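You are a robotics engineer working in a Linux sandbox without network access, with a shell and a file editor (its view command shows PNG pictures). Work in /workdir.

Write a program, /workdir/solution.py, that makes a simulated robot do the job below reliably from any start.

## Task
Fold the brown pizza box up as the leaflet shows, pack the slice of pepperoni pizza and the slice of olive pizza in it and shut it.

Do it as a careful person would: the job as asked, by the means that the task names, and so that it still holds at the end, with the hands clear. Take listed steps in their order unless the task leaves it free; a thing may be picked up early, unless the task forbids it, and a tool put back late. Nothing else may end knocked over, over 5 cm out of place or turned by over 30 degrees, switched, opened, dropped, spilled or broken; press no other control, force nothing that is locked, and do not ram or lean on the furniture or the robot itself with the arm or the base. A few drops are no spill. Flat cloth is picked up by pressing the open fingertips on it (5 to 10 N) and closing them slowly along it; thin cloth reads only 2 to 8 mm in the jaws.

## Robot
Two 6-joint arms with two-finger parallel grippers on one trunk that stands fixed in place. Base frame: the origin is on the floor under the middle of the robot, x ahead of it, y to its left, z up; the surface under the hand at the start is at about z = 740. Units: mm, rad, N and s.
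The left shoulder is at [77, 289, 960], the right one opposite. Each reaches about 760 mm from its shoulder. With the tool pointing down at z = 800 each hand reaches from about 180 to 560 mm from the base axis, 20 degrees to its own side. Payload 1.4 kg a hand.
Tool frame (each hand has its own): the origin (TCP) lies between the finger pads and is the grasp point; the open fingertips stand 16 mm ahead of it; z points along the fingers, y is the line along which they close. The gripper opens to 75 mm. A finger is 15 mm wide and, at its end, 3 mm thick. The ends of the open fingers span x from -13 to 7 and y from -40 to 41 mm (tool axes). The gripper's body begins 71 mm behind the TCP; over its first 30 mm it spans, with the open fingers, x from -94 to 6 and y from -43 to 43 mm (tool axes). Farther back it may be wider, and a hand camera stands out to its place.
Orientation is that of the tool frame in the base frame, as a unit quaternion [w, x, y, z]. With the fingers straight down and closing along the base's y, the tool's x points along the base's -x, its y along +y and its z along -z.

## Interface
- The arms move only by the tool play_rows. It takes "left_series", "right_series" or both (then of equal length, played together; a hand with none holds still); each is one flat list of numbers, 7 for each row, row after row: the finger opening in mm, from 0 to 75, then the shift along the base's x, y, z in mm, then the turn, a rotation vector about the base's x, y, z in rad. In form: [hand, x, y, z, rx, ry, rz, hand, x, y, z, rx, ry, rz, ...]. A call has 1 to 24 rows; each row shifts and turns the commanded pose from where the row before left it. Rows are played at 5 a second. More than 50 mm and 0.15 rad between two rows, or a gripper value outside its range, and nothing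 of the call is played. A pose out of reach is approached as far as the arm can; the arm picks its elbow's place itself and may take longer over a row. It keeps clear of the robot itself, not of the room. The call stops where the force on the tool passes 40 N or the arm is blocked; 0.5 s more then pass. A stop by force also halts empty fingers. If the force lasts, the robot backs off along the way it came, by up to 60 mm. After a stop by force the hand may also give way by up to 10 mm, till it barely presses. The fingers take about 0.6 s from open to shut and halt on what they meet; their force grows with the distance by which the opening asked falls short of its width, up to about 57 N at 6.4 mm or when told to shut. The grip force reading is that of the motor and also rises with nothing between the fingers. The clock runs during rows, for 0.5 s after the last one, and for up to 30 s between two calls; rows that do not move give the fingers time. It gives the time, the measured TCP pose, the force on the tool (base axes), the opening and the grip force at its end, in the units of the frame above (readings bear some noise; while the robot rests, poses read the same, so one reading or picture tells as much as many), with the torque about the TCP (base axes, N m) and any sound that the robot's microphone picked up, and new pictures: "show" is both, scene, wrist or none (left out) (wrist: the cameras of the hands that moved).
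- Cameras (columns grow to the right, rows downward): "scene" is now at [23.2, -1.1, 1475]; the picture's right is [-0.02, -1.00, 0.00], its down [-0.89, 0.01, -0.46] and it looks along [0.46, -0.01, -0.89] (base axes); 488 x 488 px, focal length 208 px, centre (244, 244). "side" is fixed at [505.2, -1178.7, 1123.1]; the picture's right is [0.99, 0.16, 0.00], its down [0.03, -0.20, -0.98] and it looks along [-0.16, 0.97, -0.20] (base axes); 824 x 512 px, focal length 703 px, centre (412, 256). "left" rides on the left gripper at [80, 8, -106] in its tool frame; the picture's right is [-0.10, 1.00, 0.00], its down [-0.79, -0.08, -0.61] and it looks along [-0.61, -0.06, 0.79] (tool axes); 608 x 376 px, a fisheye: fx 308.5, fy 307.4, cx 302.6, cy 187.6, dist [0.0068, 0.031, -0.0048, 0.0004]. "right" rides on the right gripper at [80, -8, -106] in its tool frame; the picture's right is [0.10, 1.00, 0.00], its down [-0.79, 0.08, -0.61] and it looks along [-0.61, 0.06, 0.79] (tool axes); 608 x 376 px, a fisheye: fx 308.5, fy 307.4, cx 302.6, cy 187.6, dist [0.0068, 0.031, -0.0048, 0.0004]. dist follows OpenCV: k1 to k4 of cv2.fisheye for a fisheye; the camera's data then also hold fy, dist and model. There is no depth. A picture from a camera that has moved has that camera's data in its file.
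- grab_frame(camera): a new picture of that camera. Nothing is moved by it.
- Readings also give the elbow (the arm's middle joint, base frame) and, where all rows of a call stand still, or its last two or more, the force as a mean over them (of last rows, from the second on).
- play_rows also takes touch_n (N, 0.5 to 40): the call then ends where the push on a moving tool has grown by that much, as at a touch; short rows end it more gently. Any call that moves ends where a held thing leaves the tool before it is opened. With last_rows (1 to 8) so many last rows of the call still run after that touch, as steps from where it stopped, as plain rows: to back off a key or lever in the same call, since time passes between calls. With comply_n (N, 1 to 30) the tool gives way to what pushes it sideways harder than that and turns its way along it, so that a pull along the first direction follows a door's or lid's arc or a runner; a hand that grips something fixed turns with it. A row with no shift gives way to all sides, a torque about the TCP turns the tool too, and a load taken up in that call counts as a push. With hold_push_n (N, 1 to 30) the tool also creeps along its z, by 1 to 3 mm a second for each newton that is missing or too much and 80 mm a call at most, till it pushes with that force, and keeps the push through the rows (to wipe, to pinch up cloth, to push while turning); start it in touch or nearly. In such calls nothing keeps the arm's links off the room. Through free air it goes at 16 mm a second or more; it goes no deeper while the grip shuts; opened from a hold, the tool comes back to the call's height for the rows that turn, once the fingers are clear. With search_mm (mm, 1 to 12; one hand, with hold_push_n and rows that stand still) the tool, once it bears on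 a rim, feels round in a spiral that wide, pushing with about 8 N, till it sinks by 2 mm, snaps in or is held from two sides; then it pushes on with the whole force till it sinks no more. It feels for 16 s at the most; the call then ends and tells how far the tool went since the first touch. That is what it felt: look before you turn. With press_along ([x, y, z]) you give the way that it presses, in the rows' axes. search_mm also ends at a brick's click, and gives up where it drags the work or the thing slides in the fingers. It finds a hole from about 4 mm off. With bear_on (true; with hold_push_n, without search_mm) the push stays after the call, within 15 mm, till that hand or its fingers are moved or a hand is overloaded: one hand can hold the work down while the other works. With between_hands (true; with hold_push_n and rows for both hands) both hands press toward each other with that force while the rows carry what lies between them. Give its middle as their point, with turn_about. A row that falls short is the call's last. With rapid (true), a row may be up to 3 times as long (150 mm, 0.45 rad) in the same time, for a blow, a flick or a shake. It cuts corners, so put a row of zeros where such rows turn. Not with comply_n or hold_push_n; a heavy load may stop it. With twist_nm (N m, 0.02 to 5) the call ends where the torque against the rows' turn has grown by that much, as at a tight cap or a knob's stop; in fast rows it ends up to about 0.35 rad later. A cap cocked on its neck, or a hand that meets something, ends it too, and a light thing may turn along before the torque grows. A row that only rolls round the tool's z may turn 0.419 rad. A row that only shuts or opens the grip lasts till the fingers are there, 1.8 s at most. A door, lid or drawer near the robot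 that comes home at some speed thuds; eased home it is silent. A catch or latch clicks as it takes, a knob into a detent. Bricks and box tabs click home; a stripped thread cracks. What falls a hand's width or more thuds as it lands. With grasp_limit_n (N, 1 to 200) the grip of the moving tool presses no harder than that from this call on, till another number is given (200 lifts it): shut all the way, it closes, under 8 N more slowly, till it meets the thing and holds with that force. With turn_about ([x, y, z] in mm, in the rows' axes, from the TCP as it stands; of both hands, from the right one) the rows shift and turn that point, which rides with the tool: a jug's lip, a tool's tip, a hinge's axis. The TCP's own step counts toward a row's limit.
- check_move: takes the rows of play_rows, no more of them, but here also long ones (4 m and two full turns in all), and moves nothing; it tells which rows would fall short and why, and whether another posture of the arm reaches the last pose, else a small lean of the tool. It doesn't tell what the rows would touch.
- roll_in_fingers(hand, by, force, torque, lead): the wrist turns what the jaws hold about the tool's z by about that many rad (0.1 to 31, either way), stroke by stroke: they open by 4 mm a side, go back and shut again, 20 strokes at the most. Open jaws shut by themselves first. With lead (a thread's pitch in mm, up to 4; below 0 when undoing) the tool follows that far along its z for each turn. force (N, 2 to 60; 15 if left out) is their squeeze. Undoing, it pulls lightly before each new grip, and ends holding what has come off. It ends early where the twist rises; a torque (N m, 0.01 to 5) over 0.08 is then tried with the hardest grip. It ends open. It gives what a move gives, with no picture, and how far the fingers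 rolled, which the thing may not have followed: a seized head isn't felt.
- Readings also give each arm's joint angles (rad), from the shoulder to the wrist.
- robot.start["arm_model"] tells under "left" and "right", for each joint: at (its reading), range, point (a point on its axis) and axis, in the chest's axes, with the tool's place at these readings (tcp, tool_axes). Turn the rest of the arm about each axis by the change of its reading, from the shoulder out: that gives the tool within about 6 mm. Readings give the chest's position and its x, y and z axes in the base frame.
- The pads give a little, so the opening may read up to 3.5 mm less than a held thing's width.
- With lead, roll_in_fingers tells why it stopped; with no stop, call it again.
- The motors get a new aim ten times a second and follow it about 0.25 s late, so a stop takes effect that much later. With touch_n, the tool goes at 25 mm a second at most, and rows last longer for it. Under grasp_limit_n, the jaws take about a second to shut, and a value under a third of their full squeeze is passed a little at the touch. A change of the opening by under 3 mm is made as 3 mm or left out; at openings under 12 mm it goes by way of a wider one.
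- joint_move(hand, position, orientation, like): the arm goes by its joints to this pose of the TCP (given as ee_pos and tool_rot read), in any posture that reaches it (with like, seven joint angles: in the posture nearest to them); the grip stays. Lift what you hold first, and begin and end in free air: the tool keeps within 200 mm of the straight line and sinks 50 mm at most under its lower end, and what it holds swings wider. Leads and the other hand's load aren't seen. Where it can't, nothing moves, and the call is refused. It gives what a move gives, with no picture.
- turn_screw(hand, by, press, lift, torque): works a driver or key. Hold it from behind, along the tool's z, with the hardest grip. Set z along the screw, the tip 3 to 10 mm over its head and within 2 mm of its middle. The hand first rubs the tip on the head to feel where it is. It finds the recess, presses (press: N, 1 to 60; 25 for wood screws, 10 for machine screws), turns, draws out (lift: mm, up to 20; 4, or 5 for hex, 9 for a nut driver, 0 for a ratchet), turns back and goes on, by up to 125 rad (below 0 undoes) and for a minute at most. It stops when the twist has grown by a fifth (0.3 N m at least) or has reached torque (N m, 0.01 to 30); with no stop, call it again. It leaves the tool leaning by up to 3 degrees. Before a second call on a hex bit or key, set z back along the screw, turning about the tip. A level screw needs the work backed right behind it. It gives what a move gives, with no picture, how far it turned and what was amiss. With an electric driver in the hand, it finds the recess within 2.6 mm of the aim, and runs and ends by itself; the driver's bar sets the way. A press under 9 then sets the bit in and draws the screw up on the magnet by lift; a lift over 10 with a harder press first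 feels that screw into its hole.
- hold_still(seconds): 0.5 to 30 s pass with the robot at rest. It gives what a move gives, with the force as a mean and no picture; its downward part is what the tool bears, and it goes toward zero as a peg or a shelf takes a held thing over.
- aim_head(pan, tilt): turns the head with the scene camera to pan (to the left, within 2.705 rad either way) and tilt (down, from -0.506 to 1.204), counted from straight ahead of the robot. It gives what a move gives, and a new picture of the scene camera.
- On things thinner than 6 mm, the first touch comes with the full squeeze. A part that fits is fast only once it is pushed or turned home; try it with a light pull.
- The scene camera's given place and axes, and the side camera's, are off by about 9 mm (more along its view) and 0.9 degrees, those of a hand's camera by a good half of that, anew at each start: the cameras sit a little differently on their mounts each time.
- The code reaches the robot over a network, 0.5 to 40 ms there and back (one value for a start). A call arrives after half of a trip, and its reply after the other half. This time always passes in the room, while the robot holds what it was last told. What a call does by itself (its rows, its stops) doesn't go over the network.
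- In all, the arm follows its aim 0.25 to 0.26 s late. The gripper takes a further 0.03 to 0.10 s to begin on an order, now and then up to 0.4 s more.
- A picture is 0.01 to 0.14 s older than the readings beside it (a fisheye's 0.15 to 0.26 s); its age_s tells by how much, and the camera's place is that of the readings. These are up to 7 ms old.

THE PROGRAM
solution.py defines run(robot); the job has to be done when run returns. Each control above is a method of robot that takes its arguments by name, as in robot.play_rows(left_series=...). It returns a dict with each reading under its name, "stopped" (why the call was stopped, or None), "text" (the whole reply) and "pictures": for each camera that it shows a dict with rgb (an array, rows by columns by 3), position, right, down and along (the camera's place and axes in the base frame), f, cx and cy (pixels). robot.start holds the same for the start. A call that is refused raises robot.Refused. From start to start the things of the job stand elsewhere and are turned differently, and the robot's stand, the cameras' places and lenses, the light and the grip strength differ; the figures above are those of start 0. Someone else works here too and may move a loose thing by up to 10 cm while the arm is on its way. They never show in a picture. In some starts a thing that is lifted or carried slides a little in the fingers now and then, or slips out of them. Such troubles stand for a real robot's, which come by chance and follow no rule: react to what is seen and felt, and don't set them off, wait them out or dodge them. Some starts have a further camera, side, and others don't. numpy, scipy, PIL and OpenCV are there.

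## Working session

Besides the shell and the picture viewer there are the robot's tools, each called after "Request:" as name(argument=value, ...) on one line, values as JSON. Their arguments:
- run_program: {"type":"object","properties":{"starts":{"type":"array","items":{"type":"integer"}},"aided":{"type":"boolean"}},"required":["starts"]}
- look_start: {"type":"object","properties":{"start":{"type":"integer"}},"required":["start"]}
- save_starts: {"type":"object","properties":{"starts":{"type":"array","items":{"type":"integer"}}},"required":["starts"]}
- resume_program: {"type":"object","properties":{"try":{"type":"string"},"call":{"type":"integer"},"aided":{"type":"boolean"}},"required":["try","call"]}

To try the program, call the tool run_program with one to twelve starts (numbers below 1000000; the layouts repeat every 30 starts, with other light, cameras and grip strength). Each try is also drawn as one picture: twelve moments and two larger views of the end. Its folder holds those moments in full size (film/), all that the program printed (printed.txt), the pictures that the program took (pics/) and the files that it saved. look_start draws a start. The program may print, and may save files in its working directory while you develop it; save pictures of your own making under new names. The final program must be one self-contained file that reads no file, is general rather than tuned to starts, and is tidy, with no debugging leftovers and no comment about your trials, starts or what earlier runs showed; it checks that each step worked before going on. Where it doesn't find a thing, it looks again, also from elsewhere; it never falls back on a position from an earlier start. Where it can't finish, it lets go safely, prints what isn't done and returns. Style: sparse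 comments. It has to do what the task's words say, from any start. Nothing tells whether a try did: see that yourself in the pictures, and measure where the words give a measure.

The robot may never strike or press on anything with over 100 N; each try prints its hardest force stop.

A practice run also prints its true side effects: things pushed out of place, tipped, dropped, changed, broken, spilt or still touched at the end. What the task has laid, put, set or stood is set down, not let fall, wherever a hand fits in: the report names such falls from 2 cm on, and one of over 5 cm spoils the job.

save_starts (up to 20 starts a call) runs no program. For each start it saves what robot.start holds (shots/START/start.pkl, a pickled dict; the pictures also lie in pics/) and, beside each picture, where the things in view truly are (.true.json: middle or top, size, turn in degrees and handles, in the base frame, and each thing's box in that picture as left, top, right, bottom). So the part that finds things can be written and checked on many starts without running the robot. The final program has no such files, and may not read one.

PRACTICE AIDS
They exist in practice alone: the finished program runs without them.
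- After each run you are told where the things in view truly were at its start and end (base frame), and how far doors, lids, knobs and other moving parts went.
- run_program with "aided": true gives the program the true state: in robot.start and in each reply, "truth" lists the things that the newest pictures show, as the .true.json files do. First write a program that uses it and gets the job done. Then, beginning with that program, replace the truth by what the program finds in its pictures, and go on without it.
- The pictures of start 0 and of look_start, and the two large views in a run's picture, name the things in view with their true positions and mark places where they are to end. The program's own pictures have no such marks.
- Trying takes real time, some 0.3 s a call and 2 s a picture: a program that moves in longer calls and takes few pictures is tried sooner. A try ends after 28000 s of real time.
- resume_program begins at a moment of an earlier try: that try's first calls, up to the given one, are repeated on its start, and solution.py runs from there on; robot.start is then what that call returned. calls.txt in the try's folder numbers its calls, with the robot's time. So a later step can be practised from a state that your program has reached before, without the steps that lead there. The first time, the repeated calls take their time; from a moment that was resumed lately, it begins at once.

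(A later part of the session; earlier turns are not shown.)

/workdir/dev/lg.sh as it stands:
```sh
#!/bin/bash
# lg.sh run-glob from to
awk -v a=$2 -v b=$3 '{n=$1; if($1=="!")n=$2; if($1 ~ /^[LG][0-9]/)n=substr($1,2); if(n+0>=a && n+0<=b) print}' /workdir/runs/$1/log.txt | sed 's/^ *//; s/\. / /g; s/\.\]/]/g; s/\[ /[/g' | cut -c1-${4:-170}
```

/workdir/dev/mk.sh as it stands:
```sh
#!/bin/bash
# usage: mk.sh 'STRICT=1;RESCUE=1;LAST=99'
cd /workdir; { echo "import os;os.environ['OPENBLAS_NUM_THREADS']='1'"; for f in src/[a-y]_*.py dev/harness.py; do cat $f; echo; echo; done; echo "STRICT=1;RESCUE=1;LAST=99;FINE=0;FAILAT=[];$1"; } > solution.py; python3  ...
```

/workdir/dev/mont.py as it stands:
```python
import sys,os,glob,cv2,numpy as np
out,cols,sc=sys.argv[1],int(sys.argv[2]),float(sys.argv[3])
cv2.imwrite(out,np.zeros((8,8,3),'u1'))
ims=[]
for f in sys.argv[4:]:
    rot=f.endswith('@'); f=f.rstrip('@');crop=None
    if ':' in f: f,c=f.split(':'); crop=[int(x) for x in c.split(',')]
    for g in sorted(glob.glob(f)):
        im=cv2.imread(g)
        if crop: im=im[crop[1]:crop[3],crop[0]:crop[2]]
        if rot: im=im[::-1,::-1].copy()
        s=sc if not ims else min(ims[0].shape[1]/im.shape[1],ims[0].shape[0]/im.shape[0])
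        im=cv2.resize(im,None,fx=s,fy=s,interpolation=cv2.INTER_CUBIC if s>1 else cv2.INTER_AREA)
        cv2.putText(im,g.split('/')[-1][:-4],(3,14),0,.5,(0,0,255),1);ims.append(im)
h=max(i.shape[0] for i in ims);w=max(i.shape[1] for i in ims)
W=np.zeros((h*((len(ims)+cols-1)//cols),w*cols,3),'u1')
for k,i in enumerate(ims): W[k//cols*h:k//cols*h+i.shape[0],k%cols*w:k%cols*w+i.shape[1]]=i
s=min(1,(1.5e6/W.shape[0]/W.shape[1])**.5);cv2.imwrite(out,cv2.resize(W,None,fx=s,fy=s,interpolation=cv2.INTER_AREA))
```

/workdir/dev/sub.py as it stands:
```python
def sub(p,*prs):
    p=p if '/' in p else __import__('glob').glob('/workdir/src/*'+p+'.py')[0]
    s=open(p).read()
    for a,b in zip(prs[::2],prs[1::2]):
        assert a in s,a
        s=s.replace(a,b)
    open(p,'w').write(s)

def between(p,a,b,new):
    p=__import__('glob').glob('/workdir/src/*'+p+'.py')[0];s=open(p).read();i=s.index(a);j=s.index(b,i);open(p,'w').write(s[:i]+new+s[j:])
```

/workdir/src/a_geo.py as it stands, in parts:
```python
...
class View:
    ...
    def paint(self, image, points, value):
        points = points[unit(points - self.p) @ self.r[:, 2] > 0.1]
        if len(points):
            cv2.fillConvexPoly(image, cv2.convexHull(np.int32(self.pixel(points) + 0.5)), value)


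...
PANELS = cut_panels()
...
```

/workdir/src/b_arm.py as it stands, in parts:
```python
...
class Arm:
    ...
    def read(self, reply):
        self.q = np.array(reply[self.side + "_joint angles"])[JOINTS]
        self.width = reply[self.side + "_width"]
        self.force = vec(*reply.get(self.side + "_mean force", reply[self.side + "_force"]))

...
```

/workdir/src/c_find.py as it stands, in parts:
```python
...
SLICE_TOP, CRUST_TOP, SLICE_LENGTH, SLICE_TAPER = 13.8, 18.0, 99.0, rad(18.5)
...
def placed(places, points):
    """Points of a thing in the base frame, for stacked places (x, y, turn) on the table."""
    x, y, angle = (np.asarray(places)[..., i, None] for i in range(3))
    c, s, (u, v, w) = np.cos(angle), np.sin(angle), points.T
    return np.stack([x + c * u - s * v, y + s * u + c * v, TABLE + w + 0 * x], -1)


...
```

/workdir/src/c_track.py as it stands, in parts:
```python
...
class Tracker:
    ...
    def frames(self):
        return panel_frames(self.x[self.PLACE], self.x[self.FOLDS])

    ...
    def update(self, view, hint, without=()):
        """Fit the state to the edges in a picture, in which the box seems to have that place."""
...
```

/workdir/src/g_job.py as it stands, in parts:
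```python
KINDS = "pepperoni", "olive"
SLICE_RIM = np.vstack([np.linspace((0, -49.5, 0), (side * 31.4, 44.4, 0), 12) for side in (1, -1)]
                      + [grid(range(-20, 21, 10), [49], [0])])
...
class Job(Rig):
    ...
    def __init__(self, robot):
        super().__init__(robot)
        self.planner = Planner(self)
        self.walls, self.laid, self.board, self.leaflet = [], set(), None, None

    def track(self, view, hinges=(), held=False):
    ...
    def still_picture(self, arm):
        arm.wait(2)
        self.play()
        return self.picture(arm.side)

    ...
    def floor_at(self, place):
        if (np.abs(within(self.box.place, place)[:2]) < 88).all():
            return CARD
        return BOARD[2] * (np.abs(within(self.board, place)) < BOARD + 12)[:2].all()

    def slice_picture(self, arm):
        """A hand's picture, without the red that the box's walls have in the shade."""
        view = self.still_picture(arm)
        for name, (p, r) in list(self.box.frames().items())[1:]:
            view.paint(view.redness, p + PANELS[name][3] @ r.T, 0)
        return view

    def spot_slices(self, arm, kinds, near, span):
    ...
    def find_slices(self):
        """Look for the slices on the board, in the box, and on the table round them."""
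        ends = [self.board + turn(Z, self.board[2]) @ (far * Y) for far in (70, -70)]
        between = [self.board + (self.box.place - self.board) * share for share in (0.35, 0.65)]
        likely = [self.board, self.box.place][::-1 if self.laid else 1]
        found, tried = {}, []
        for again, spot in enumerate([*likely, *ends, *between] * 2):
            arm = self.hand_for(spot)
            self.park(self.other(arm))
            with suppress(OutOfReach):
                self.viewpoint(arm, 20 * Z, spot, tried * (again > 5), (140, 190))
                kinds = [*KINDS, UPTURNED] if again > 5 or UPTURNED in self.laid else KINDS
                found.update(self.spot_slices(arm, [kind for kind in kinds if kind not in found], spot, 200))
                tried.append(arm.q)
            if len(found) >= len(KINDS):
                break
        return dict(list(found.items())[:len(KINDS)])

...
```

```bash
cd /workdir && grep -n "TROUBLES =" -B8 src/*.py | cut -c1-140; python3 - <<'E'
exec(open('dev/sub.py').read())
sub('job','''        self.walls, self.laid, self.board, self.leaflet = [], set(), None, None
''','''        self.walls, self.laid, self.slices, self.board, self.leaflet = [], set(), {}, None, None
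''','''        """A hand's picture, without the red that the box's walls have in the shade."""
        view = self.still_picture(arm)
        for name, (p, r) in list(self.box.frames().items())[1:]:
            view.paint(view.redness, p + PANELS[name][3] @ r.T, 0)
''','''        """A hand's picture, without the red of the box's shaded walls and of upright slices."""
        view = self.still_picture(arm)
        for name, (p, r) in list(self.box.frames().items())[1:]:
            view.paint(view.redness, p + PANELS[name][3] @ r.T, 0)
        for place in (self.slices[kind] for kind in KINDS if kind in self.slices):
            view.paint(view.redness, placed(place, 1.1 * SLICE_RIM + (self.floor_at(place) + SLICE_TOP) * Z), 0)
''','''        found, tried = {}, []
        for again, spot''','''        self.slices, tried = {}, []
        for again, spot''','''                found.update(self.spot_slices(arm, [kind for kind in kinds if kind not in found], spot, 200))
                tried.append(arm.q)
            if len(found) >= len(KINDS):
                break
        return dict(list(found.items())[:len(KINDS)])''','''                missing = [kind for kind in kinds if kind not in self.slices]
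                self.slices.update(self.spot_slices(arm, missing, spot, 200))
                tried.append(arm.q)
            if len(self.slices) >= len(KINDS):
                break
        return dict(list(self.slices.items())[:len(KINDS)])''')
E
cat dev/dry.py | head -70; dev/lg.sh 069_start66 660 760 150 | grep -v "^[0-9]* \(travel\|park\|take\|lay\)" | head -60
```

```text
src/a_geo.py-23-class Failed(Exception):
src/a_geo.py-24-    pass
src/a_geo.py-25-
src/a_geo.py-26-
src/a_geo.py-27-class OutOfReach(Failed):
src/a_geo.py-28-    pass
src/a_geo.py-29-
src/a_geo.py-30-
src/a_geo.py:31:TROUBLES = Failed, ValueError, IndexError, cv2.error
"""Kinematic dry run: vision replaced by expectations."""
import sys,os,pickle;sys.path.insert(0,'/workdir');os.makedirs('/tmp/dry',exist_ok=True);os.chdir('/tmp/dry');open('log.txt','w')
import solution as S,numpy as np,traceback,time
W=pickle.load(open('/workdir/dev/worlds2.pkl','rb'))
class Mock:
    class Refused(Exception): pass
    n=rows=0
    def reply(s,cam=None):
        r={'stopped':None,'text':'','clock':1.0,'pictures':{},'heard':'click'};s.n+=1
        for n,a in s.job.arms.items(): r.update({n+'_joint angles':np.insert(a.q_plan,2,0),n+'_width':max(a.opening,s.w),n+'_force':[0,0,0],n+'_grip_force':0})
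        if cam: r['pictures'][cam]=s.start['pictures'][cam]
        return r
    def play_rows(s,**k): s.rows+=max(len(v)//7 for n,v in k.items() if 'series' in n);return s.reply()
    def grab_frame(s,camera): return s.reply(camera)
for k in map(int,sys.argv[1:]):
    w=W[k];m=Mock();m.w=2;m.start=pickle.load(open(f'/workdir/shots/{k}/start.pkl','rb'));j=m.job=S.Job(m);t0=time.time()
    S.Tracker.update=S.Tracker.calibrate=S.Tracker.see_fingertips=S.Job.track=lambda *a,**k:1
    S.Tracker.recognise=lambda t,v,st,h:([t.expect(h,*a) for h,a in st[0].items()],st[0])[1]
    S.find_box=lambda *a:(w['box'].copy(),1);S.find_board=lambda *a:(w['board'],1);S.find_leaflet=lambda *a:(w['leaflet'],1);S.find_table_edge=lambda *a:w['edges'][0]
    j.spot_slices=lambda arm,kinds,*a:{k:w['slices'][S.KINDS.index(k)].copy() for k in kinds};j.sight=lambda arm,kind,place,floor:place
    def rk(kind,place,rake=j.rake):
        ok=rake(kind,place);p=w['slices'][S.KINDS.index(kind)];nc.append('rake' if ok else 'norake')
        if ok:
            near=np.clip(S.within(w['board'],j.hand_for(p).chain.foot),42-S.BOARD,S.BOARD-42)*(1,1,0);d=S.placed(w['board'],near[None])[0]-S.placed(p,12*S.Y[None])[0]
            p[:2]+=(S.unit(d)*min(110,S.norm(d)))[:2]
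        return ok
    def sv(arm,way,*a,serve=j.serve): nc.append(arm.side[0]+'%d/%d/%d'%way.grip);serve(arm,way,*a)
    j.serve=sv
    def ly(arm,way,place,lay=j.lay):
        i=int(np.argmin([S.apart(p,arm.load[1]) for p in w['slices']]));lay(arm,way,place);w['slices'][i]=place
    j.rake,j.lay=rk,ly;w['slices']=list(w['slices'])
    nc=[]
    def cr(arm,way,path,car=j.carry):
        nc.append(i);car(arm,way,path)
        for n,p in enumerate(w['slices']):
            q=S.within(path[0],p)
            if i==14 and np.abs(q[:2]).max()<80: w['slices'][n]=path[-1]+S.turn(S.Z,path[-1][2])@q
    j.carry=cr
    def lg(*a): raise
    j.report=lg
    try:
        for i,st in enumerate(j.steps()):
            if i==14: pickle.dump([{k:v for k,v in vars(o).items() if not callable(v) and k not in('robot','arms','left','right','box','chain','planner')} for o in(j,j.left,j.right,j.box)],open(f'p{k}.pkl','wb')) if not os.environ.get('PACK') else [vars(o).update(d) for o,d in zip((j,j.left,j.right,j.box),pickle.load(open(f'p{k}.pkl','rb')))]
            if i<14 and os.environ.get('PACK'): continue
            m.w=43 if 'pack' in st[0] else 1;j.achieve(*st)
        print(k,'ok',m.n,m.rows,nc,round(time.time()-t0),flush=True)
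    except S.Failed as e: print(k,'step',i,e,[f'{x.name}:{x.lineno}' for x in traceback.extract_tb(e.__traceback__)][-5:],flush=True)
660 inspect:1851 r[-54 28 128] lag[0.5 -1 4.2] w74.5 g0.0 F[2 2 -0] |  454 206 741 7.0 0
L661 r ok0.73 e[0.3 -0.3 -0.5] back=22-1 
662 run:2686 l[-185 282 227] lag[-0.9 0.6 1.8] w30.2 g0.0 F[1 1 1] |  454 206 741 7.0 0
663 find_slices:2278 r[-60 -296 153] lag[3.9 0.1 6.4] w74.5 g0.0 F[3 1 0] |  454 206 741 7.0 0
664 spot_slices:2259 r[-63 -297 154] lag[7.2 1.3 6.3] w74.5 g0.1 F[2 1 0] |  454 206 741 7.0 0
668 pinch:1967 l[96 -36 76] lag[-1.5 3.6 -1.1] w45.4 g0.2 F[-4 2 -1] |  454 206 741 7.0 0
669 pinch:1971 l[98 -38 77] lag[-3.7 5.2 -2.6] w45.4 g0.1 F[-3 2 -0] |  454 206 741 7.0 0
L670 l ok0.52 e[8.2 0.7 0 ] BAD
671 pinch:1974 l[89 -39 69] lag[-1.8 4.1 -3.4] w45.4 g0.0 F[-2 1 -0] |  454 206 741 7.0 0
672 pinch:1974 l[87 -38 65] lag[-2 0.1 0.5] w45.4 g0.1 F[0 -0 0] |  454 206 741 7.0 0
673 pinch:1976 l[86 -35 15] lag[0.7 0.4 -1.4] w45.4 g0.2 F[1 -0 0] |  454 206 741 7.0 0
674 pinch:1976 l[88 -36 15] lag[-1.4 1.4 -0.8] w45.4 g0.0 F[-1 0 1] |  454 206 741 7.0 0
675 pinch:1976 l[87 -35 12] lag[-0 -0.1 1.6] w45.4 g0.0 F[-1 0 1] |  454 206 741 7.0 0
676 pinch:1976 l[89 -34 15] lag[-0.7 -1 -0.2] w45.4 g0.0 F[-4 1 1] |  454 206 741 7.0 0
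677 clench:1167 l[84 -33 13] lag[2.3 -1.7 0.8] w11.5 g0.2 F[1 -1 -0] |  454 206 741 7.0 0
678 clench:1167 l[84 -33 12] lag[2.4 -1.7 1.3] w2.5 g27.7 F[1 -0 -0] |  455 206 742 7.0 0
679 pinch:1980 l[84 -33 12] lag[2.4 -1.7 1.3] w2.5 g26.5 F[0 -0 0] |  455 206 742 7.0 0
680 carry:1957 l[12 -77 13] lag[1 -1.5 2.9] w2.5 g27.2 F[2 -2 0] |  393 147 741 11.0 0
681 carry:1957 l[18 -81 18] lag[-4.6 2.4 -1.7] w2.5 g26.5 F[1 -0 -2] |  398 143 744 12.0 1
682 carry:1957 l[16 -80 16] lag[-2.7 1.6 -0.1] w2.5 g26.4 F[2 -1 -0] |  396 143 743 12.0 1
683 carry:1957 l[11 -77 14] lag[2.3 -1.8 2.3] w2.5 g26.8 F[3 -2 -0] |  391 146 742 12.0 0
684 carry:1963 l[87 -34 80] lag[-0.4 -1.3 -2 ] w44.6 g0.0 F[0 0 -1] |  391 146 741 12.0 0
L685 l ok0.48 e[1.5 -3.4 -0.2] 
687 serve:2327 r[-11 -213 87] lag[-2.1 -3.5 -4.3] w69.5 g0.0 F[-2 -1 -1] |  391 146 741 12.0 0
688 spot_slices:2259 r[-9 -212 87] lag[-3.2 -4.2 -4.3] w69.5 g0.1 F[-2 -1 0] |  391 146 741 12.0 0
692 sight:2313 r[-4 -221 48] lag[1 0.8 -0.7] w69.5 g0.0 F[-2 -1 0] |  391 146 741 12.0 0
G693 olive 0.91 rise 0.3 floor 12 moved [0.1 -0.9 -1.1] err [2.1 -2.9 -1.6] 12.0 0
696 sight:2313 r[-2 -221 32] lag[-1.3 -0.2 0.9] w69.5 g0.1 F[-2 -1 0] |  391 146 741 12.0 0
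G697 olive 0.88 rise 0.6 floor 12 moved [-0.8  1.3  0.4] err [0.7 -3.6 -1.2] 12.0 0
699 clench:1167 r[-4 -221 15] lag[0 -0.7 0.5] w40.3 g3.4 F[0 0 1] |  391 146 741 12.0 0
700 clench:1167 r[-4 -221 15] lag[0 -0.7 0.5] w40.3 g3.5 F[1 0 3] |  391 146 741 12.0 0
701 clench:1167 r[-5 -221 18] lag[1.3 -0 1.2] w40.3 g3.3 F[0 -0 -1] |  391 146 741 12.0 0
702 check_hold:2319 r[-6 -222 36] lag[1.8 0.5 -0.4] w40.3 g3.3 F[-1 0 -2] |  391 146 741 12.0 0
703 sight:2313 r[-6 -222 36] lag[2.3 0.7 -0.4] w40.3 g2.9 F[0 -0 -1] |  391 146 741 12.0 0
G704 olive 0.71 rise -9.7 floor 32 moved [1.9 -5.6  0.8] err [6.8 -2  -1.2] 32.0 1
! 704 FAILED the slice has moved pack:2308 serve:2331 take:2361 check_hold:2324 sight:2315
711 let_go:2493 r[-4 -221 88] lag[0.1 -0.1 0.8] w52.6 g0.0 F[0 -1 -2] |  391 146 741 12.0 0
713 inspect:1850 l[-2 20 132] lag[3.2 -0.2 -0.4] w74.9 g0.1 F[-2 0 -1] |  391 146 741 12.0 0
714 inspect:1851 l[-1 19 133] lag[2.1 0.8 -0.9] w74.9 g0.0 F[-1 1 -0] |  391 146 741 12.0 0
L715 l ok0.51 e[0.4 -2.2 -0 ] 
717 find_slices:2278 r[-19 -296 159] lag[0.5 -1.9 1.9] w74.9 g0.1 F[-2 1 -0] |  391 146 741 12.0 0
718 spot_slices:2259 r[-18 -296 159] lag[0.1 -2.2 1.8] w74.9 g0.1 F[-2 -1 -0] |  391 146 741 12.0 0
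721 serve:2327 r[-13 -226 82] lag[0.9 3.5 -0.1] w69.8 g0.0 F[0 -1 1] |  391 146 741 12.0 0
722 spot_slices:2259 r[-11 -225 82] lag[-1 2.1 -0.2] w69.8 g0.1 F[0 -0 1] |  391 146 741 12.0 0
726 sight:2313 r[-2 -219 47] lag[-0.7 -1.1 0.1] w67.0 g0.0 F[-2 -1 0] |  391 146 741 12.0 0
G727 olive 0.91 rise -0.3 floor 12 moved [0   0.3 -0.6] err [-0.1 -0.5 -1.3] 12.0 0
729 sight:2313 r[-3 -218 34] lag[-0.1 -1.4 -0.8] w67.0 g0.2 F[0 -0 1] |  391 146 741 12.0 0
G730 olive 0.88 rise 0.5 floor 12 moved [0.7 -0.7 -0.5] err [0.6  0.2 -1.8] 12.0 0
732 clench:1167 r[-2 -219 15] lag[-0.2 -0.4 0.4] w39.2 g4.2 F[-0 -0 1] |  391 146 741 12.0 0
733 clench:1167 r[-2 -219 15] lag[-0.2 -0.4 0.4] w39.2 g4.7 F[-1 -0 1] |  391 146 741 12.0 0
734 clench:1167 r[-5 -220 16] lag[2.9 1.2 3 ] w39.2 g3.8 F[0 -0 -1] |  391 146 741 12.0 0
735 check_hold:2319 r[-5 -219 32] lag[3.2 -0.1 3.4] w39.2 g4.7 F[-0 -1 -0] |  391 146 741 12.0 0
736 sight:2313 r[-5 -219 33] lag[2.8 -0.2 2.5] w39.2 g4.1 F[-0 -0 -1] |  391 146 741 12.0 0
G737 olive 0.67 rise -11.1 floor 29 moved [2.8 -7.2  0.4] err [7.9  0.9 -1.3] 30.0 1
! 737 FAILED the slice has moved pack:2308 serve:2331 take:2361 check_hold:2324 sight:2315
743 let_go:2493 r[-0 -219 90] lag[-1.8 -0.3 -1.9] w51.1 g0.0 F[-0 0 -1] |  391 146 741 12.0 0
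745 inspect:1850 l[-2 20 135] lag[2.8 -0.5 -2.9] w74.9 g0.0 F[-0 0 -1] |  391 146 741 12.0 0
746 inspect:1851 l[-1 19 135] lag[2.1 0.4 -2.9] w74.9 g0.1 F[-1 1 0] |  391 146 741 12.0 0
L747 l ok0.51 e[1.5 -3.1  0.1] 
749 find_slices:2278 r[-21 -293 160] lag[1.4 -3.6 0.8] w74.9 g0.1 F[-3 1 -0] |  391 146 741 12.0 0
```

```bash
cd /workdir && export OMP_NUM_THREADS=1 && dev/mk.sh 'STRICT=0;RESCUE=0;LAST=99' && (python3 dev/dry.py 0 2 6 & python3 dev/dry.py 15 16 19; wait)
```

```text
15 ok 564 4632 [1, 2, 3, 4, 6, 7, 10, 11, 13, 14, 'r0/0/-4', 14, 'r0/-8/0'] 34
0 ok 552 4612 [1, 3, 4, 6, 7, 11, 13, 14, 'r0/-8/-4', 14, 'r180/-8/4', 15] 38
16 ok 508 4283 [2, 3, 4, 6, 13, 'r180/16/4', 'rake', 14, 'r0/16/-4'] 30
2 ok 513 4450 [1, 3, 4, 5, 6, 11, 'r180/16/4', 'rake', 'r0/24/-4'] 29
6 ok 539 4549 [1, 2, 3, 4, 6, 7, 11, 14, 'r0/0/-4', 14, 'r180/8/4'] 32
19 ok 563 4660 [1, 2, 3, 4, 6, 7, 10, 11, 13, 14, 'r0/8/4', 14, 'r180/24/0', 15] 39
```

Request:
resume_program(try="069_start66", call=662, aided=true)

```text
start 66: the program ran to its end; ended at 1954 s after 225 calls; force stops 0; side effects: pizza pepperoni was dropped, not set down; slice of pepperoni pizza was let fall 5 cm into its place; picture: runs/078_start66/film.png
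truly, at the start (base frame, mm): brown pizza box middle [370.0, 223.0, 741.0], turned 8.0 degrees; slice of pepperoni pizza middle [453.0, -179.0, 761.0], turned -95.0 degrees; brown pizza box inside top [370.0, 224.0, 743.0], turned 8.0 degrees; slice of olive pizza middle [442.0, -72.0, 761.0], turned 87.0 degrees; brown pizza box front wall middle [385.0, 108.0, 741.0], turned to -0.0 degrees (shut 90.0, open 0.0); brown pizza box wall top middle [389.0, 81.0, 741.0], turned to -0.0 degrees (shut 90.0, open 0.0); brown pizza box left side middle [260.0, 208.0, 741.0], turned to 0.0 degrees (shut 90.0, open 0.0); brown pizza box left front ear middle [276.0, 92.0, 741.0], turned to -0.0 degrees (shut 90.0, open 0.0); brown pizza box inner wall middle [392.0, 54.0, 741.0], turned to 0.0 degrees (shut 90.0, open 0.0); brown pizza box right side middle [480.0, 237.0, 741.0], turned to 0.0 degrees (shut 90.0, open 0.0); brown pizza box right front ear middle [495.0, 121.0, 741.0], turned to -0.0 degrees (shut 90.0, open 0.0); brown pizza box back wall middle [355.0, 337.0, 741.0], turned to -0.0 degrees (shut 90.0, open 0.0); brown pizza box left back ear middle [245.0, 322.0, 741.0], turned to 0.0 degrees (shut 90.0, open 0.0); brown pizza box right back ear middle [464.0, 351.0, 741.0], turned to 0.0 degrees (shut 90.0, open 0.0); brown pizza box lid middle [340.0, 447.0, 741.0], turned to 0.0 degrees (shut 90.0, open 0.0); brown pizza box left lid wing middle [240.0, 437.0, 741.0], turned to 0.0 degrees (shut 90.0, open 0.0)
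truly, at the end (base frame, mm): brown pizza box middle [349.0, 112.0, 741.0], turned -3.0 degrees; slice of pepperoni pizza middle [384.0, 128.0, 752.0], turned 28.0 degrees; brown pizza box inside top [350.0, 114.0, 743.0], turned -3.0 degrees; slice of olive pizza middle [318.0, 106.0, 752.0], turned -151.0 degrees; brown pizza box left back ear middle [295.0, 204.0, 766.0], turned to 89.4 degrees (shut 90.0, open 0.0); brown pizza box back wall middle [354.0, 205.0, 766.0], turned to 87.5 degrees (shut 90.0, open 0.0); brown pizza box right back ear middle [413.0, 198.0, 765.0], turned to 89.4 degrees (shut 90.0, open 0.0); brown pizza box left lid wing middle [269.0, 121.0, 767.0], turned to 92.3 degrees (shut 90.0, open 0.0); brown pizza box left side middle [263.0, 117.0, 766.0], turned to 89.6 degrees (shut 90.0, open 0.0); brown pizza box lid middle [350.0, 119.0, 786.0], turned to 94.7 degrees (shut 90.0, open 0.0)
truly, parts that move: brown pizza box front wall turns from 90 (shut) to 0 (open) degrees: -0 at the start, -0 to 90.6 on the way, 89.4 at the end; brown pizza box wall top turns from 90 (shut) to 0 (open) degrees: -0 at the start, -0.2 to 98.3 on the way, 90.2 at the end; brown pizza box left side turns from 90 (shut) to 0 (open) degrees: 0 at the start, 0 to 137.4 on the way, 89.6 at the end; brown pizza box left front ear turns from 90 (shut) to 0 (open) degrees: -0 at the start, -5.7 to 169.4 on the way, 89.6 at the end; brown pizza box inner wall turns from 90 (shut) to 0 (open) degrees: 0 at the start, 0 to 110.2 on the way, 89 at the end; brown pizza box right side turns from 90 (shut) to 0 (open) degrees: 0 at the start, 0 to 139.1 on the way, 90.3 at the end; brown pizza box right front ear turns from 90 (shut) to 0 (open) degrees: -0 at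 the start, -8.4 to 172 on the way, 89.6 at the end; brown pizza box back wall turns from 90 (shut) to 0 (open) degrees: -0 at the start, -1 to 90.6 on the way, 87.5 at the end
```

```bash
cd /workdir && dev/lg.sh 078_start66 660 860 150 | grep -v "^[0-9]* \(park\|pinch\|carry\|clench\|sight\|spot_sl\|inspect\|find_sl\)" | sed 's/ 741 .*//' | head -120
```

```text
663 travel:1190 r[-61 -296 153] lag[4.5 0.3 6.4] w74.5 g0.1 F[2 2 0] |  454 206
667 travel:1190 r[-289 -647 230] lag[2.1 -5.3 1.6] w74.5 g0.1 F[1 0 1] |  454 206
668 travel:1190 l[97 -37 75] lag[-2.7 4.4 -0.8] w45.4 g0.0 F[-3 1 -1] |  454 206
L670 l ok0.51 e[8.4  1  -0.1] BAD
L687 l ok0.40 e[ 2.7 -11.7  -0.1] BAD
688 travel:1190 l[-88 360 231] lag[1.5 0 -1.4] w44.6 g0.0 F[0 1 -0] |  394 142
689 travel:1190 r[-1 -202 85] lag[-6.4 -3.9 -1.9] w69.5 g0.0 F[-2 -2 0] |  394 142
692 take:2397 r[-9 -207 45] lag[0.7 0.4 1.6] w69.5 g0.1 F[-0 -1 -0] |  394 142
G694 olive 0.93 sq0.99 floor 12 moved [0.3 -1.3  0.5] err [0.4 -2.6 -0.7] 12.0 0
695 take:2397 r[-7 -207 29] lag[0.6 -0.4 3.5] w69.5 g0.0 F[-1 0 1] |  394 142
696 take:2397 r[-7 -207 34] lag[0.1 0.3 -1.7] w69.5 g0.3 F[-2 -0 0] |  394 142
G698 olive 0.93 sq0.99 floor 12 moved [-0.2  1.3 -0.4] err [-0.9 -2.7 -1.1] 12.0 0
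699 take:2401 r[-8 -206 16] lag[-0.4 -1.6 -1.4] w65.5 g0.1 F[0 -1 1] |  394 142
700 take:2401 r[-9 -207 13] lag[0.2 0.2 1.4] w65.5 g0.1 F[-0 1 0] |  394 142
704 check_hold:2368 r[-9 -207 33] lag[1.2 0.4 1.5] w40.7 g4.5 F[-0 1 -2] |  394 142
G706 olive 0.93 sq0.88 floor 32 moved [1.2 -0.7  0.3] err [-0.2 -2.2 -0.7] 31.0 1
707 serve:2382 r[-11 -208 88] lag[1.5 -0.2 -0 ] w40.7 g4.7 F[-1 0 -1] |  394 142
708 travel:1190 r[-32 -16 88] lag[4.5 -0.9 1.4] w40.7 g4.2 F[-4 -2 -1] |  394 142
709 serve:2383 r[-30 -15 90] lag[3.2 -2 0.2] w40.7 g4.7 F[-2 -3 -1] |  394 142
L710 r ok0.84 e[-2.2  0   0.3] 
G712 olive 0.89 sq0.88 floor 88 moved [0.3 -0.3  0.1] err [-3.2  1.8 -0.3] 86.0 0
713 lay:2418 r[-29 -11 63] lag[0.6 -5 1.9] w40.7 g4.0 F[-2 -3 0] |  394 142
714 lay:2418 r[-30 -14 57] lag[-1 -0.2 5.8] w40.7 g4.4 F[2 3 -1] |  394 142
715 lay:2418 r[-31 -16 66] lag[0.7 2.9 -2.8] w40.7 g4.1 F[-0 1 -1] |  394 142
716 lay:2418 r[-28 -12 65] lag[-2.7 -1.7 -0.4] w39.6 g13.7 F[-2 -2 -0] |  394 142
717 lay:2420 r[-31 -16 17] lag[2.2 0.1 -2 ] w39.2 g4.3 F[0 1 0] |  394 142
718 lay:2420 r[-30 -17 10] lag[1.3 1.3 3.8] w39.2 g4.7 F[-2 -2 -1] |  394 142
719 lay:2420 r[-26 -17 15] lag[-3.2 0.9 -2.8] w39.2 g4.5 F[1 2 -1] |  394 142
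720 lay:2420 r[-27 -16 16] lag[-0 -1.5 -1.2] w39.2 g4.1 F[0 -0 -0] |  394 142
721 lay:2422 r[-29 -17 9] lag[0.1 0.8 -2.1] w39.2 g5.0 F[-1 -1 0] |  394 142
722 lay:2425 r[-28 -16 8] lag[-0.3 0.4 -1.2] w51.1 g0.1 F[-0 -1 1] | be+=90 392 140
723 serve:2391 r[-27 -17 91] lag[-2.1 1.3 -2.8] w51.1 g0.0 F[0 -0 -1] |  391 140
L724 r ok0.81 e[-0.9 -0.3 -0.1] 
725 travel:1190 r[-209 -569 227] lag[-60.1 -3 5.1] w51.1 g0.0 F[1 -1 1] |  391 140
726 travel:1190 r[-269 -573 234] lag[0.3 1.4 -1.9] w51.1 g0.0 F[1 -1 0] |  391 140
727 travel:1190 l[-0 27 165] lag[1.6 5.1 -3.7] w74.9 g0.1 F[-2 0 0] |  391 140
730 travel:1190 l[-89 349 229] lag[7 1.5 0.4] w74.9 g0.1 F[-0 0 1] |  391 140
731 travel:1190 r[-14 -292 161] lag[-0.5 -1.7 0.5] w74.9 g0.1 F[-2 -0 -1] |  391 140
734 travel:1190 r[-2 -221 162] lag[-2.4 -1.5 -2.3] w74.9 g0.1 F[-3 -0 -0] |  391 140
737 travel:1190 r[-33 -349 156] lag[0.4 1.8 3 ] w74.9 g0.0 F[2 -2 0] |  391 140
740 travel:1190 r[-14 -200 163] lag[1.5 -1 -1.9] w74.9 g0.0 F[-3 -1 -1] |  391 140
743 travel:1190 r[-270 -570 231] lag[1.3 -1.6 1.1] w74.9 g0.1 F[2 -0 0] |  391 140
744 travel:1190 l[3 -68 160] lag[1.1 6 1.7] w74.9 g0.1 F[-3 1 -1] |  391 140
747 travel:1190 l[-7 49 144] lag[4.5 6.5 5.6] w74.9 g0.1 F[1 -0 -0] |  391 140
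748 travel:1190 l[-4 55 145] lag[2 0.5 5.1] w74.9 g0.0 F[2 0 -0] |  391 140
751 travel:1190 l[-85 345 227] lag[2.9 5.4 2.7] w74.9 g0.1 F[-1 -0 -1] |  391 140
752 travel:1190 r[-54 -237 151] lag[4 0.7 -1.8] w74.9 g0.1 F[1 -0 1] |  391 140
755 travel:1190 r[-70 -251 127] lag[20.3 44.6 20.5] w74.9 g0.0 F[1 1 0] |  391 140
756 travel:1190 r[-50 -207 143] lag[0.4 1 4.3] w74.9 g0.1 F[1 2 0] |  391 140
759 travel:1190 r[-50 -256 163] lag[52.7 -28.2 47.5] w74.9 g0.0 F[-1 -1 -0] |  391 140
760 travel:1190 r[1 -283 214] lag[1.5 -1.3 -3.1] w74.9 g0.0 F[-2 0 -1] |  391 140
763 travel:1190 r[-45 -218 159] lag[16.8 91.5 -8.4] w74.9 g0.1 F[-0 1 1] |  391 140
764 travel:1190 r[-31 -126 150] lag[2.9 -0.8 1.3] w74.9 g0.0 F[0 0 1] |  391 140
767 travel:1190 r[-112 -511 205] lag[-156.6 -60.2 26.8] w74.9 g0.0 F[1 0 0] |  391 140
768 travel:1190 r[-271 -572 232] lag[1.8 0.1 0.2] w74.9 g0.1 F[1 -1 1] |  391 140
769 travel:1190 l[-61 -125 148] lag[2.4 5.3 -0.3] w74.9 g0.0 F[-1 2 -1] |  391 140
773 travel:1190 l[92 -38 74] lag[-0.8 0.7 -2.4] w44.6 g0.0 F[-1 1 1] |  391 140
L775 l ok0.51 e[0.2 -1.3 -0.3] 
L790 l ok0.38 e[-4.3 -5  -0.1] s+=90-8 
791 travel:1190 l[-131 352 229] lag[5.4 1.1 -0.3] w44.3 g0.1 F[1 1 0] |  348 111
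792 travel:1190 r[109 -281 79] lag[10.9 2.3 3.4] w69.8 g0.0 F[-1 -1 -0] |  348 111
795 take:2397 r[140 -280 50] lag[-0.4 -1.3 -1.5] w67.0 g0.1 F[-1 -0 -0] |  348 111
796 take:2397 r[140 -280 48] lag[0.3 -0.4 0.1] w67.0 g0.1 F[-1 -1 1] |  348 111
G798 pepperoni 0.93 sq0.99 floor 12 moved [-0.6 -1.5 -0.1] err [3.7 -2.7 -0.5] 12.0 0
799 take:2397 r[136 -282 33] lag[3 0.3 1.7] w67.0 g0.1 F[-0 -1 -0] |  348 111
800 take:2397 r[137 -282 30] lag[0.7 -0.2 3.1] w67.0 g0.0 F[1 1 -0] |  348 111
801 take:2397 r[137 -282 31] lag[1.6 0.3 1.6] w67.0 g0.0 F[0 0 -1] |  348 111
802 take:2397 r[137 -283 31] lag[1.7 0.9 1.6] w67.0 g0.1 F[1 -0 -2] |  348 111
G804 pepperoni 0.90 sq0.99 floor 12 moved [-1   0.5  0.2] err [4.3 -1.7 -0.3] 12.0 0
805 take:2401 r[138 -282 17] lag[0.5 2.4 -1.2] w64.1 g0.1 F[-0 -1 2] |  348 111
806 take:2401 r[139 -282 15] lag[0.6 2.6 0.6] w64.1 g0.1 F[-2 -1 3] |  348 111
807 take:2401 r[138 -282 15] lag[1.2 2.3 0.7] w64.1 g0.1 F[-1 -2 0] |  348 111
808 take:2401 r[139 -279 16] lag[-0.4 -1.3 0.4] w64.1 g0.2 F[-1 -0 0] |  348 111
812 check_hold:2368 r[134 -279 32] lag[4.6 -0.2 4.6] w47.9 g3.3 F[0 -0 -2] |  348 111
G814 pepperoni 0.88 sq0.88 floor 29 moved [0.1 -3.4  0.8] err [3.3 -1.1 -0.1] 28.0 1
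815 serve:2382 r[141 -277 89] lag[0.8 -2.4 0.5] w47.9 g3.4 F[1 -1 -1] |  348 111
816 travel:1190 r[36 21 85] lag[3.7 -0.5 6 ] w47.9 g3.1 F[-2 -2 -1] |  348 111
817 serve:2383 r[35 21 85] lag[3.9 -0.9 6 ] w47.9 g3.1 F[-1 -2 -1] |  348 111
L818 r ok0.61 e[-4.5  1.1  0.4] s+=90-5 
G820 pepperoni 0.88 sq0.88 floor 82 moved [0  -0   0.2] err [-3.1  3.9 -0.7] 80.0 1
821 lay:2418 r[30 17 54] lag[6.4 4.7 12.3] w47.9 g2.7 F[-1 -2 1] |  348 111
! 822 stopped in row 3 (right hand): the held thing left the tool; the commanded pose is now the measured one
822 lay:2418 r[35 25 70] lag[-1.6 -1.6 -6.1] w18.7 g0.1 F[0 0 -0] |  348 111
! 824 FAILED stopped in row 3 (right hand): the held thing left pack:2355 serve:2388 lay:2418 settle:1161 play:2665 play:1125
825 travel:1190 r[19 -552 217] lag[-91.4 -38.4 14.9] w0.0 g44.2 F[3 0 1] |  348 111
826 travel:1190 r[-73 -592 232] lag[0.5 1.7 0.4] w0.0 g45.0 F[0 -1 1] |  348 111
827 travel:1190 l[-9 16 129] lag[0.1 1.2 1.6] w74.9 g0.1 F[-1 -0 1] |  348 111
L829 l ok0.54 e[-0.1 -2.7 -0.3] 
830 travel:1190 l[-13 25 164] lag[-2.6 -0.6 -4.9] w74.9 g0.1 F[-0 0 -2] |  348 111
833 travel:1190 l[-135 351 228] lag[4.6 -1 1.3] w74.9 g0.0 F[0 1 0] |  348 111
834 travel:1190 r[103 -252 162] lag[0.7 -2.3 -0.6] w74.9 g0.1 F[-2 -1 -1] |  348 111
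837 travel:1190 r[94 -185 163] lag[0.2 2.7 -3.5] w74.9 g0.0 F[-2 -2 -1] |  348 111
840 run:2756 l[-135 351 228] lag[4.9 -0.6 0.9] w74.9 g0.0 F[1 1 1] |  348 111
842 travel:1190 r[-37 -9 152] lag[3 -10.1 -7.5] w74.9 g0.1 F[-1 -1 1] |  348 111
L844 r ok0.71 e[0.7 -3.2 -0.3] back=21+1 w-=93+4 
845 travel:1190 r[-3 -122 76] lag[1.8 3.9 4.7] w7.9 g0.0 F[-1 -0 1] |  348 111
846 lower_lid:2479 r[3 -97 57] lag[-2.8 -0.1 -3.1] w7.9 g0.0 F[-0 -1 1] |  348 111
847 lower_lid:2479 r[2 -96 53] lag[-1.9 -0.7 1.1] w7.9 g0.0 F[0 -1 -0] |  348 111
848 lower_lid:2479 r[-2 -98 50] lag[2.8 0.8 2.7] w7.9 g0.0 F[1 -1 -0] |  348 111
849 lower_lid:2479 r[-4 -98 50] lag[1.9 2 3 ] w7.9 g0.1 F[1 -0 -1] |  348 111
850 lower_lid:2482 r[-1 -92 42] lag[1.4 0.8 4.5] w9.0 g5.8 F[1 -2 16] |  349 111
851 travel:1190 l[-6 338 96] lag[6.6 -1.6 4 ] w0.0 g39.6 F[-2 -1 -1] |  349 111
852 lower_lid:2489 l[-5 58 177] lag[5.2 -53.1 -73.4] w0.0 g39.1 F[-0 1 1] | back=91 lid=17 349 111
853 lower_lid:2489 l[-7 6 103] lag[6.5 -1 0.8] w0.0 g39.7 F[-1 0 2] | lid=61 349 111
854 lower_lid:2492 r[1 -150 48] lag[-1 -0.6 2 ] w7.9 g0.0 F[1 0 -1] |  349 111
855 travel:1190 r[3 -73 184] lag[-2 -4.6 -1.1] w74.9 g0.1 F[-0 -1 -0] |  349 111
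856 tuck_flap:2499 r[1 -78 182] lag[0.5 -0.5 1.2] w74.9 g0.0 F[0 0 -1] |  349 111
L857 r ok0.84 e[0.6 -0  -0.5] lid=62-2 flap=60+5 w-=93+4 
858 tuck_flap:2503 r[1 -65 139] lag[-0.6 -0.7 -1.3] w33.8 g0.0 F[-0 -1 1] |  349 111
859 tuck_flap:2503 r[0 -66 136] lag[-0 0 1.3] w33.8 g0.0 F[-0 -0 1] |  349 111
860 tuck_flap:2506 r[-0 -63 119] lag[-0.5 0.3 -0.5] w33.8 g0.5 F[1 -1 1] | back=86 lid=70 flap=65 349 111
```

```bash
cd /workdir && grep "^  S" runs/078_start66/log.txt | sed 's/  */ /g' | cut -c1-110; cat src/f_plan.py | sed -n 1,60p
```

```text
 S665 pepperoni [ 438.7 -180.7 -96. ] 0.91 [ 0.7 -4.6 -1.3]
 S665 pepperoni [ 438.7 -180.7 -96. ] 0.91 [ 0.7 -4.6 -1.3]
 S665 olive [425.5 -72.5 86.9] 0.89 [-0.9 -3.4 -0.5]
 S665 olive [425.6 -72.5 86.9] 0.89 [-0.9 -3.4 -0.4]
 S691 olive [425.4 -71.8 86.6] 0.90 [-1. -2.7 -0.8]
 S691 olive [425.5 -71.9 86.1] 0.90 [-0.9 -2.8 -1.3]
 S729 pepperoni [307.4 51.4 48.8] 0.47 [-130.6 227.5 143.5]
 S729 pepperoni [308.3 50.3 41.7] 0.47 [-129.7 226.4 136.4]
 S729 olive [ 365.4 136.1 -140.6] 0.40 [20. 7.7 -3.9]
 S729 olive [ 365.4 135.9 -140.5] 0.40 [20. 7.5 -3.8]
 S733 pepperoni [ 438.9 -179. -95.2] 0.92 [ 0.9 -2.9 -0.5]
 S733 pepperoni [ 438.9 -179. -95.2] 0.92 [ 0.9 -2.9 -0.5]
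 S733 olive [ 438.6 -181.1 -95.9] 0.57 [ 93.2 -309.5 40.8]
 S733 olive [ 438.7 -180.8 -95.7] 0.57 [ 93.3 -309.2 41. ]
 S736 olive [ 234.6 103.1 -148.4] 0.34 [-110.8 -25.4 -11.7]
 S736 olive [ 230.2 113.5 -156.8] 0.37 [-115.2 -14.9 -20.1]
 S739 olive [ 437. -177.7 -96. ] 0.56 [ 91.6 -306.1 40.7]
 S739 olive [ 437.1 -177.8 -96.2] 0.56 [ 91.7 -306.2 40.5]
 S742 olive [ 236.9 113.7 -151.4] 0.36 [-108.5 -14.7 -14.7]
 S742 olive [ 229.7 124.6 -155.5] 0.38 [-115.7 -3.9 -18.8]
 S746 olive [ 313.8 79.7 -139.2] 0.31 [-31.5 -48.8 -2.5]
 S746 olive [358.5 102.1 -1.3] 0.35 [ 13.1 -26.3 135.4]
 S750 olive [396.8 278.4 -85.8] 0.33 [ 51.4 150. 50.9]
 S750 olive [397.5 278.6 -85.3] 0.33 [ 52.1 150.1 51.4]
 S750 upturned [362.3 90.3 -26.2] 0.44 None
 S750 upturned [362.4 90.2 -26.1] 0.43 None
 S754 olive [ 443.5 -183.8 -95.1] 0.54 [ 98.1 -312.3 41.6]
 S754 olive [ 443.4 -183.9 -95.1] 0.54 [ 98.1 -312.3 41.6]
 S754 upturned [ 436. -148. 85.3] 0.47 None
 S754 upturned [ 436.1 -147.9 85.3] 0.47 None
 S758 olive [ 450.8 -188.7 17.5] 0.45 [ 105.5 -317.1 154.2]
 S758 olive [ 450.8 -188.6 17.5] 0.45 [ 105.4 -317.1 154.2]
 S758 upturned [372.9 -62. -10.3] 0.44 None
 S758 upturned [373. -61.9 -10.3] 0.44 None
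 S762 olive [ 437.2 -180.9 -93.5] 0.59 [ 91.8 -309.4 43.2]
 S762 olive [ 437.2 -180.9 -93.4] 0.59 [ 91.8 -309.4 43.3]
 S762 upturned [ 446.1 -220.6 81.7] 0.47 None
 S762 upturned [ 445.9 -220.7 81.6] 0.47 None
 S766 olive [ 418. -169.1 -98.8] 0.46 [ 72.6 -297.5 37.9]
 S766 olive [ 449. -192.7 22.6] 0.50 [ 103.6 -321.1 159.3]
 S766 upturned [ 438.2 -145.6 86.6] 0.51 None
 S766 upturned [ 440.2 -145.4 87.2] 0.51 None
 S771 olive [ 354.7 135.4 -136.1] 0.82 [9.3 7. 0.6]
 S771 olive [ 353.6 134. -136.6] 0.83 [8.3 5.6 0.1]
 S771 upturned [ 348.9 128.1 -137.9] 0.72 None
 S771 upturned [ 347.6 126.9 -138.6] 0.72 None
 S794 pepperoni [ 442.9 -179.5 -94.9] 0.93 [ 4.9 -3.4 -0.2]
 S794 pepperoni [ 443.1 -179.5 -95.1] 0.93 [ 5.1 -3.4 -0.4]
 S832 pepperoni [370.7 125.1 27.1] 0.90 [ 4.3 -3.4 -0.2]
 S832 pepperoni [370.6 125.2 27.3] 0.90 [ 4.2 -3.3 -0. ]
 S832 olive [369.1 124.8 27.1] 0.61 [ 69.6 17.6 178.8]
 S832 olive [369. 124.8 27.3] 0.61 [ 69.5 17.6 179. ]
 S836 olive [ 278.2 -136.2 168.4] 0.32 [ -21.3 -243.4 -39.9]
 S836 olive [ 320.7 -143. -190.3] 0.33 [ 21.2 -250.2 -38.6]
 S839 olive [ 300. 98.7 -152. ] 0.80 [ 0.5 -8.5 -0.3]
 S839 olive [ 296.8 107.2 -152.4] 0.82 [-2.7 -0. -0.7]
def worth(margin):
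    """How good it is to have so many millimetres to spare."""
    return np.where(margin > -5, -np.maximum(20 - margin, 0) ** 2 / 16, -np.inf)


def stacked(ways):
    """The key poses of several ways as arrays: ways by keys."""
    keys = [way.keys() for way in ways]
    return [np.array([[getattr(pose, name) for pose in row] for row in keys], float)
            for name in ("p", "r", "opening", "push")]


def spun(places):
    return Rotation.from_rotvec(places[:, 2:] * Z).as_matrix()


class Planner:
    """Chooses which hand does what, in which way, and where the box has to lie for it."""

    def __init__(self, rig):
        self.rig, self.caution = rig, 0

    def margins(self, arm, keys, places, cards=()):
        """The room that each way leaves at each place, and its planned and told joint angles."""
        p, r, opening, push = keys
        spin = spun(places)[:, None, None]
        origin = np.c_[places[:, :2], np.full(len(places), TABLE + CARD / 2)][:, None, None]
        p = origin + (spin @ p[..., None])[..., 0]
        q, room = arm.solve(p, spin @ r)
        edge, outward = self.rig.edge
        on_table = np.where(push[..., 2] < -3, (edge - p) @ outward - opening / 2, 1e3)
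        margin, told = np.minimum(room * 150, on_table).min(-1), q.copy()
        at, way = np.nonzero(margin > -5)
        if len(at):
            chain, radii, spin, tips = arm.chain, Chain.RADII, spin[at, 0], 0 if cards else 4
            push = (push[way].reshape(len(at), -1, 2, 3) @ spin.swapaxes(-1, -2)).reshape(len(at), -1, 6)
            aims = told[at, way] = q[at, way] + chain.torques(q[at, way], push) / STIFFNESS
            true = arm.balls(q[at, way], opening[way])
            margin[at, way] = np.minimum(margin[at, way], np.min([
                (np.minimum(aims - chain.low, chain.high - aims).min(-1) - 0.04) * 150,
                gap(chain.balls(aims, opening[way])[..., :-6, :], radii[:-6], TRUNK) - 10 - self.caution / 2,
                (gap(true[..., tips:, :], radii[tips:], self.rig.things) - 3) * 1.5,
                gap(true[..., 4:, :], radii[4:], [TOP]) * 3,
                gap((true[..., 4:, :] - origin[at]) @ spin, radii[4:], cards) * 3], (0, 2)))
        return margin, q, told

    def footing(self, places):
        """How far the box keeps from other things and from the table's edge at each place."""
        frames = list(panel_frames(None, self.rig.box.folds).values())
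        points = np.array([frames[i][0] + frames[i][1] @ spot
                           for i, spot in zip(SAMPLES[0][::3], SAMPLES[1][::3])])
        edge, outward = self.rig.edge
        room = [gap(placed(places, points), 0, self.rig.things) - 11,
                (edge - placed(places, np.zeros((1, 3)))[..., 0, :]) @ outward - 90]
        if (points[:, 2] > 20).any():
            room.append(placed(places, points[points[:, 2] > 20])[..., 0].min(-1) - 180)
        return np.min(room, 0)

    def pair(self, arms, keys, costs, found):
        """The best two ways that keep clear of each other: their worth and numbers."""
```

```bash
cd /workdir && rm -f dev/o.png; python3 dev/mont.py dev/o.png 2 1 runs/078_start66/v/0729_left.jpg runs/078_start66/v/0832_left.jpg runs/078_start66/v/0746_left.jpg runs/078_start66/v/0724_right.jpg && ls dev/o.png
```

```text
dev/o.png
```

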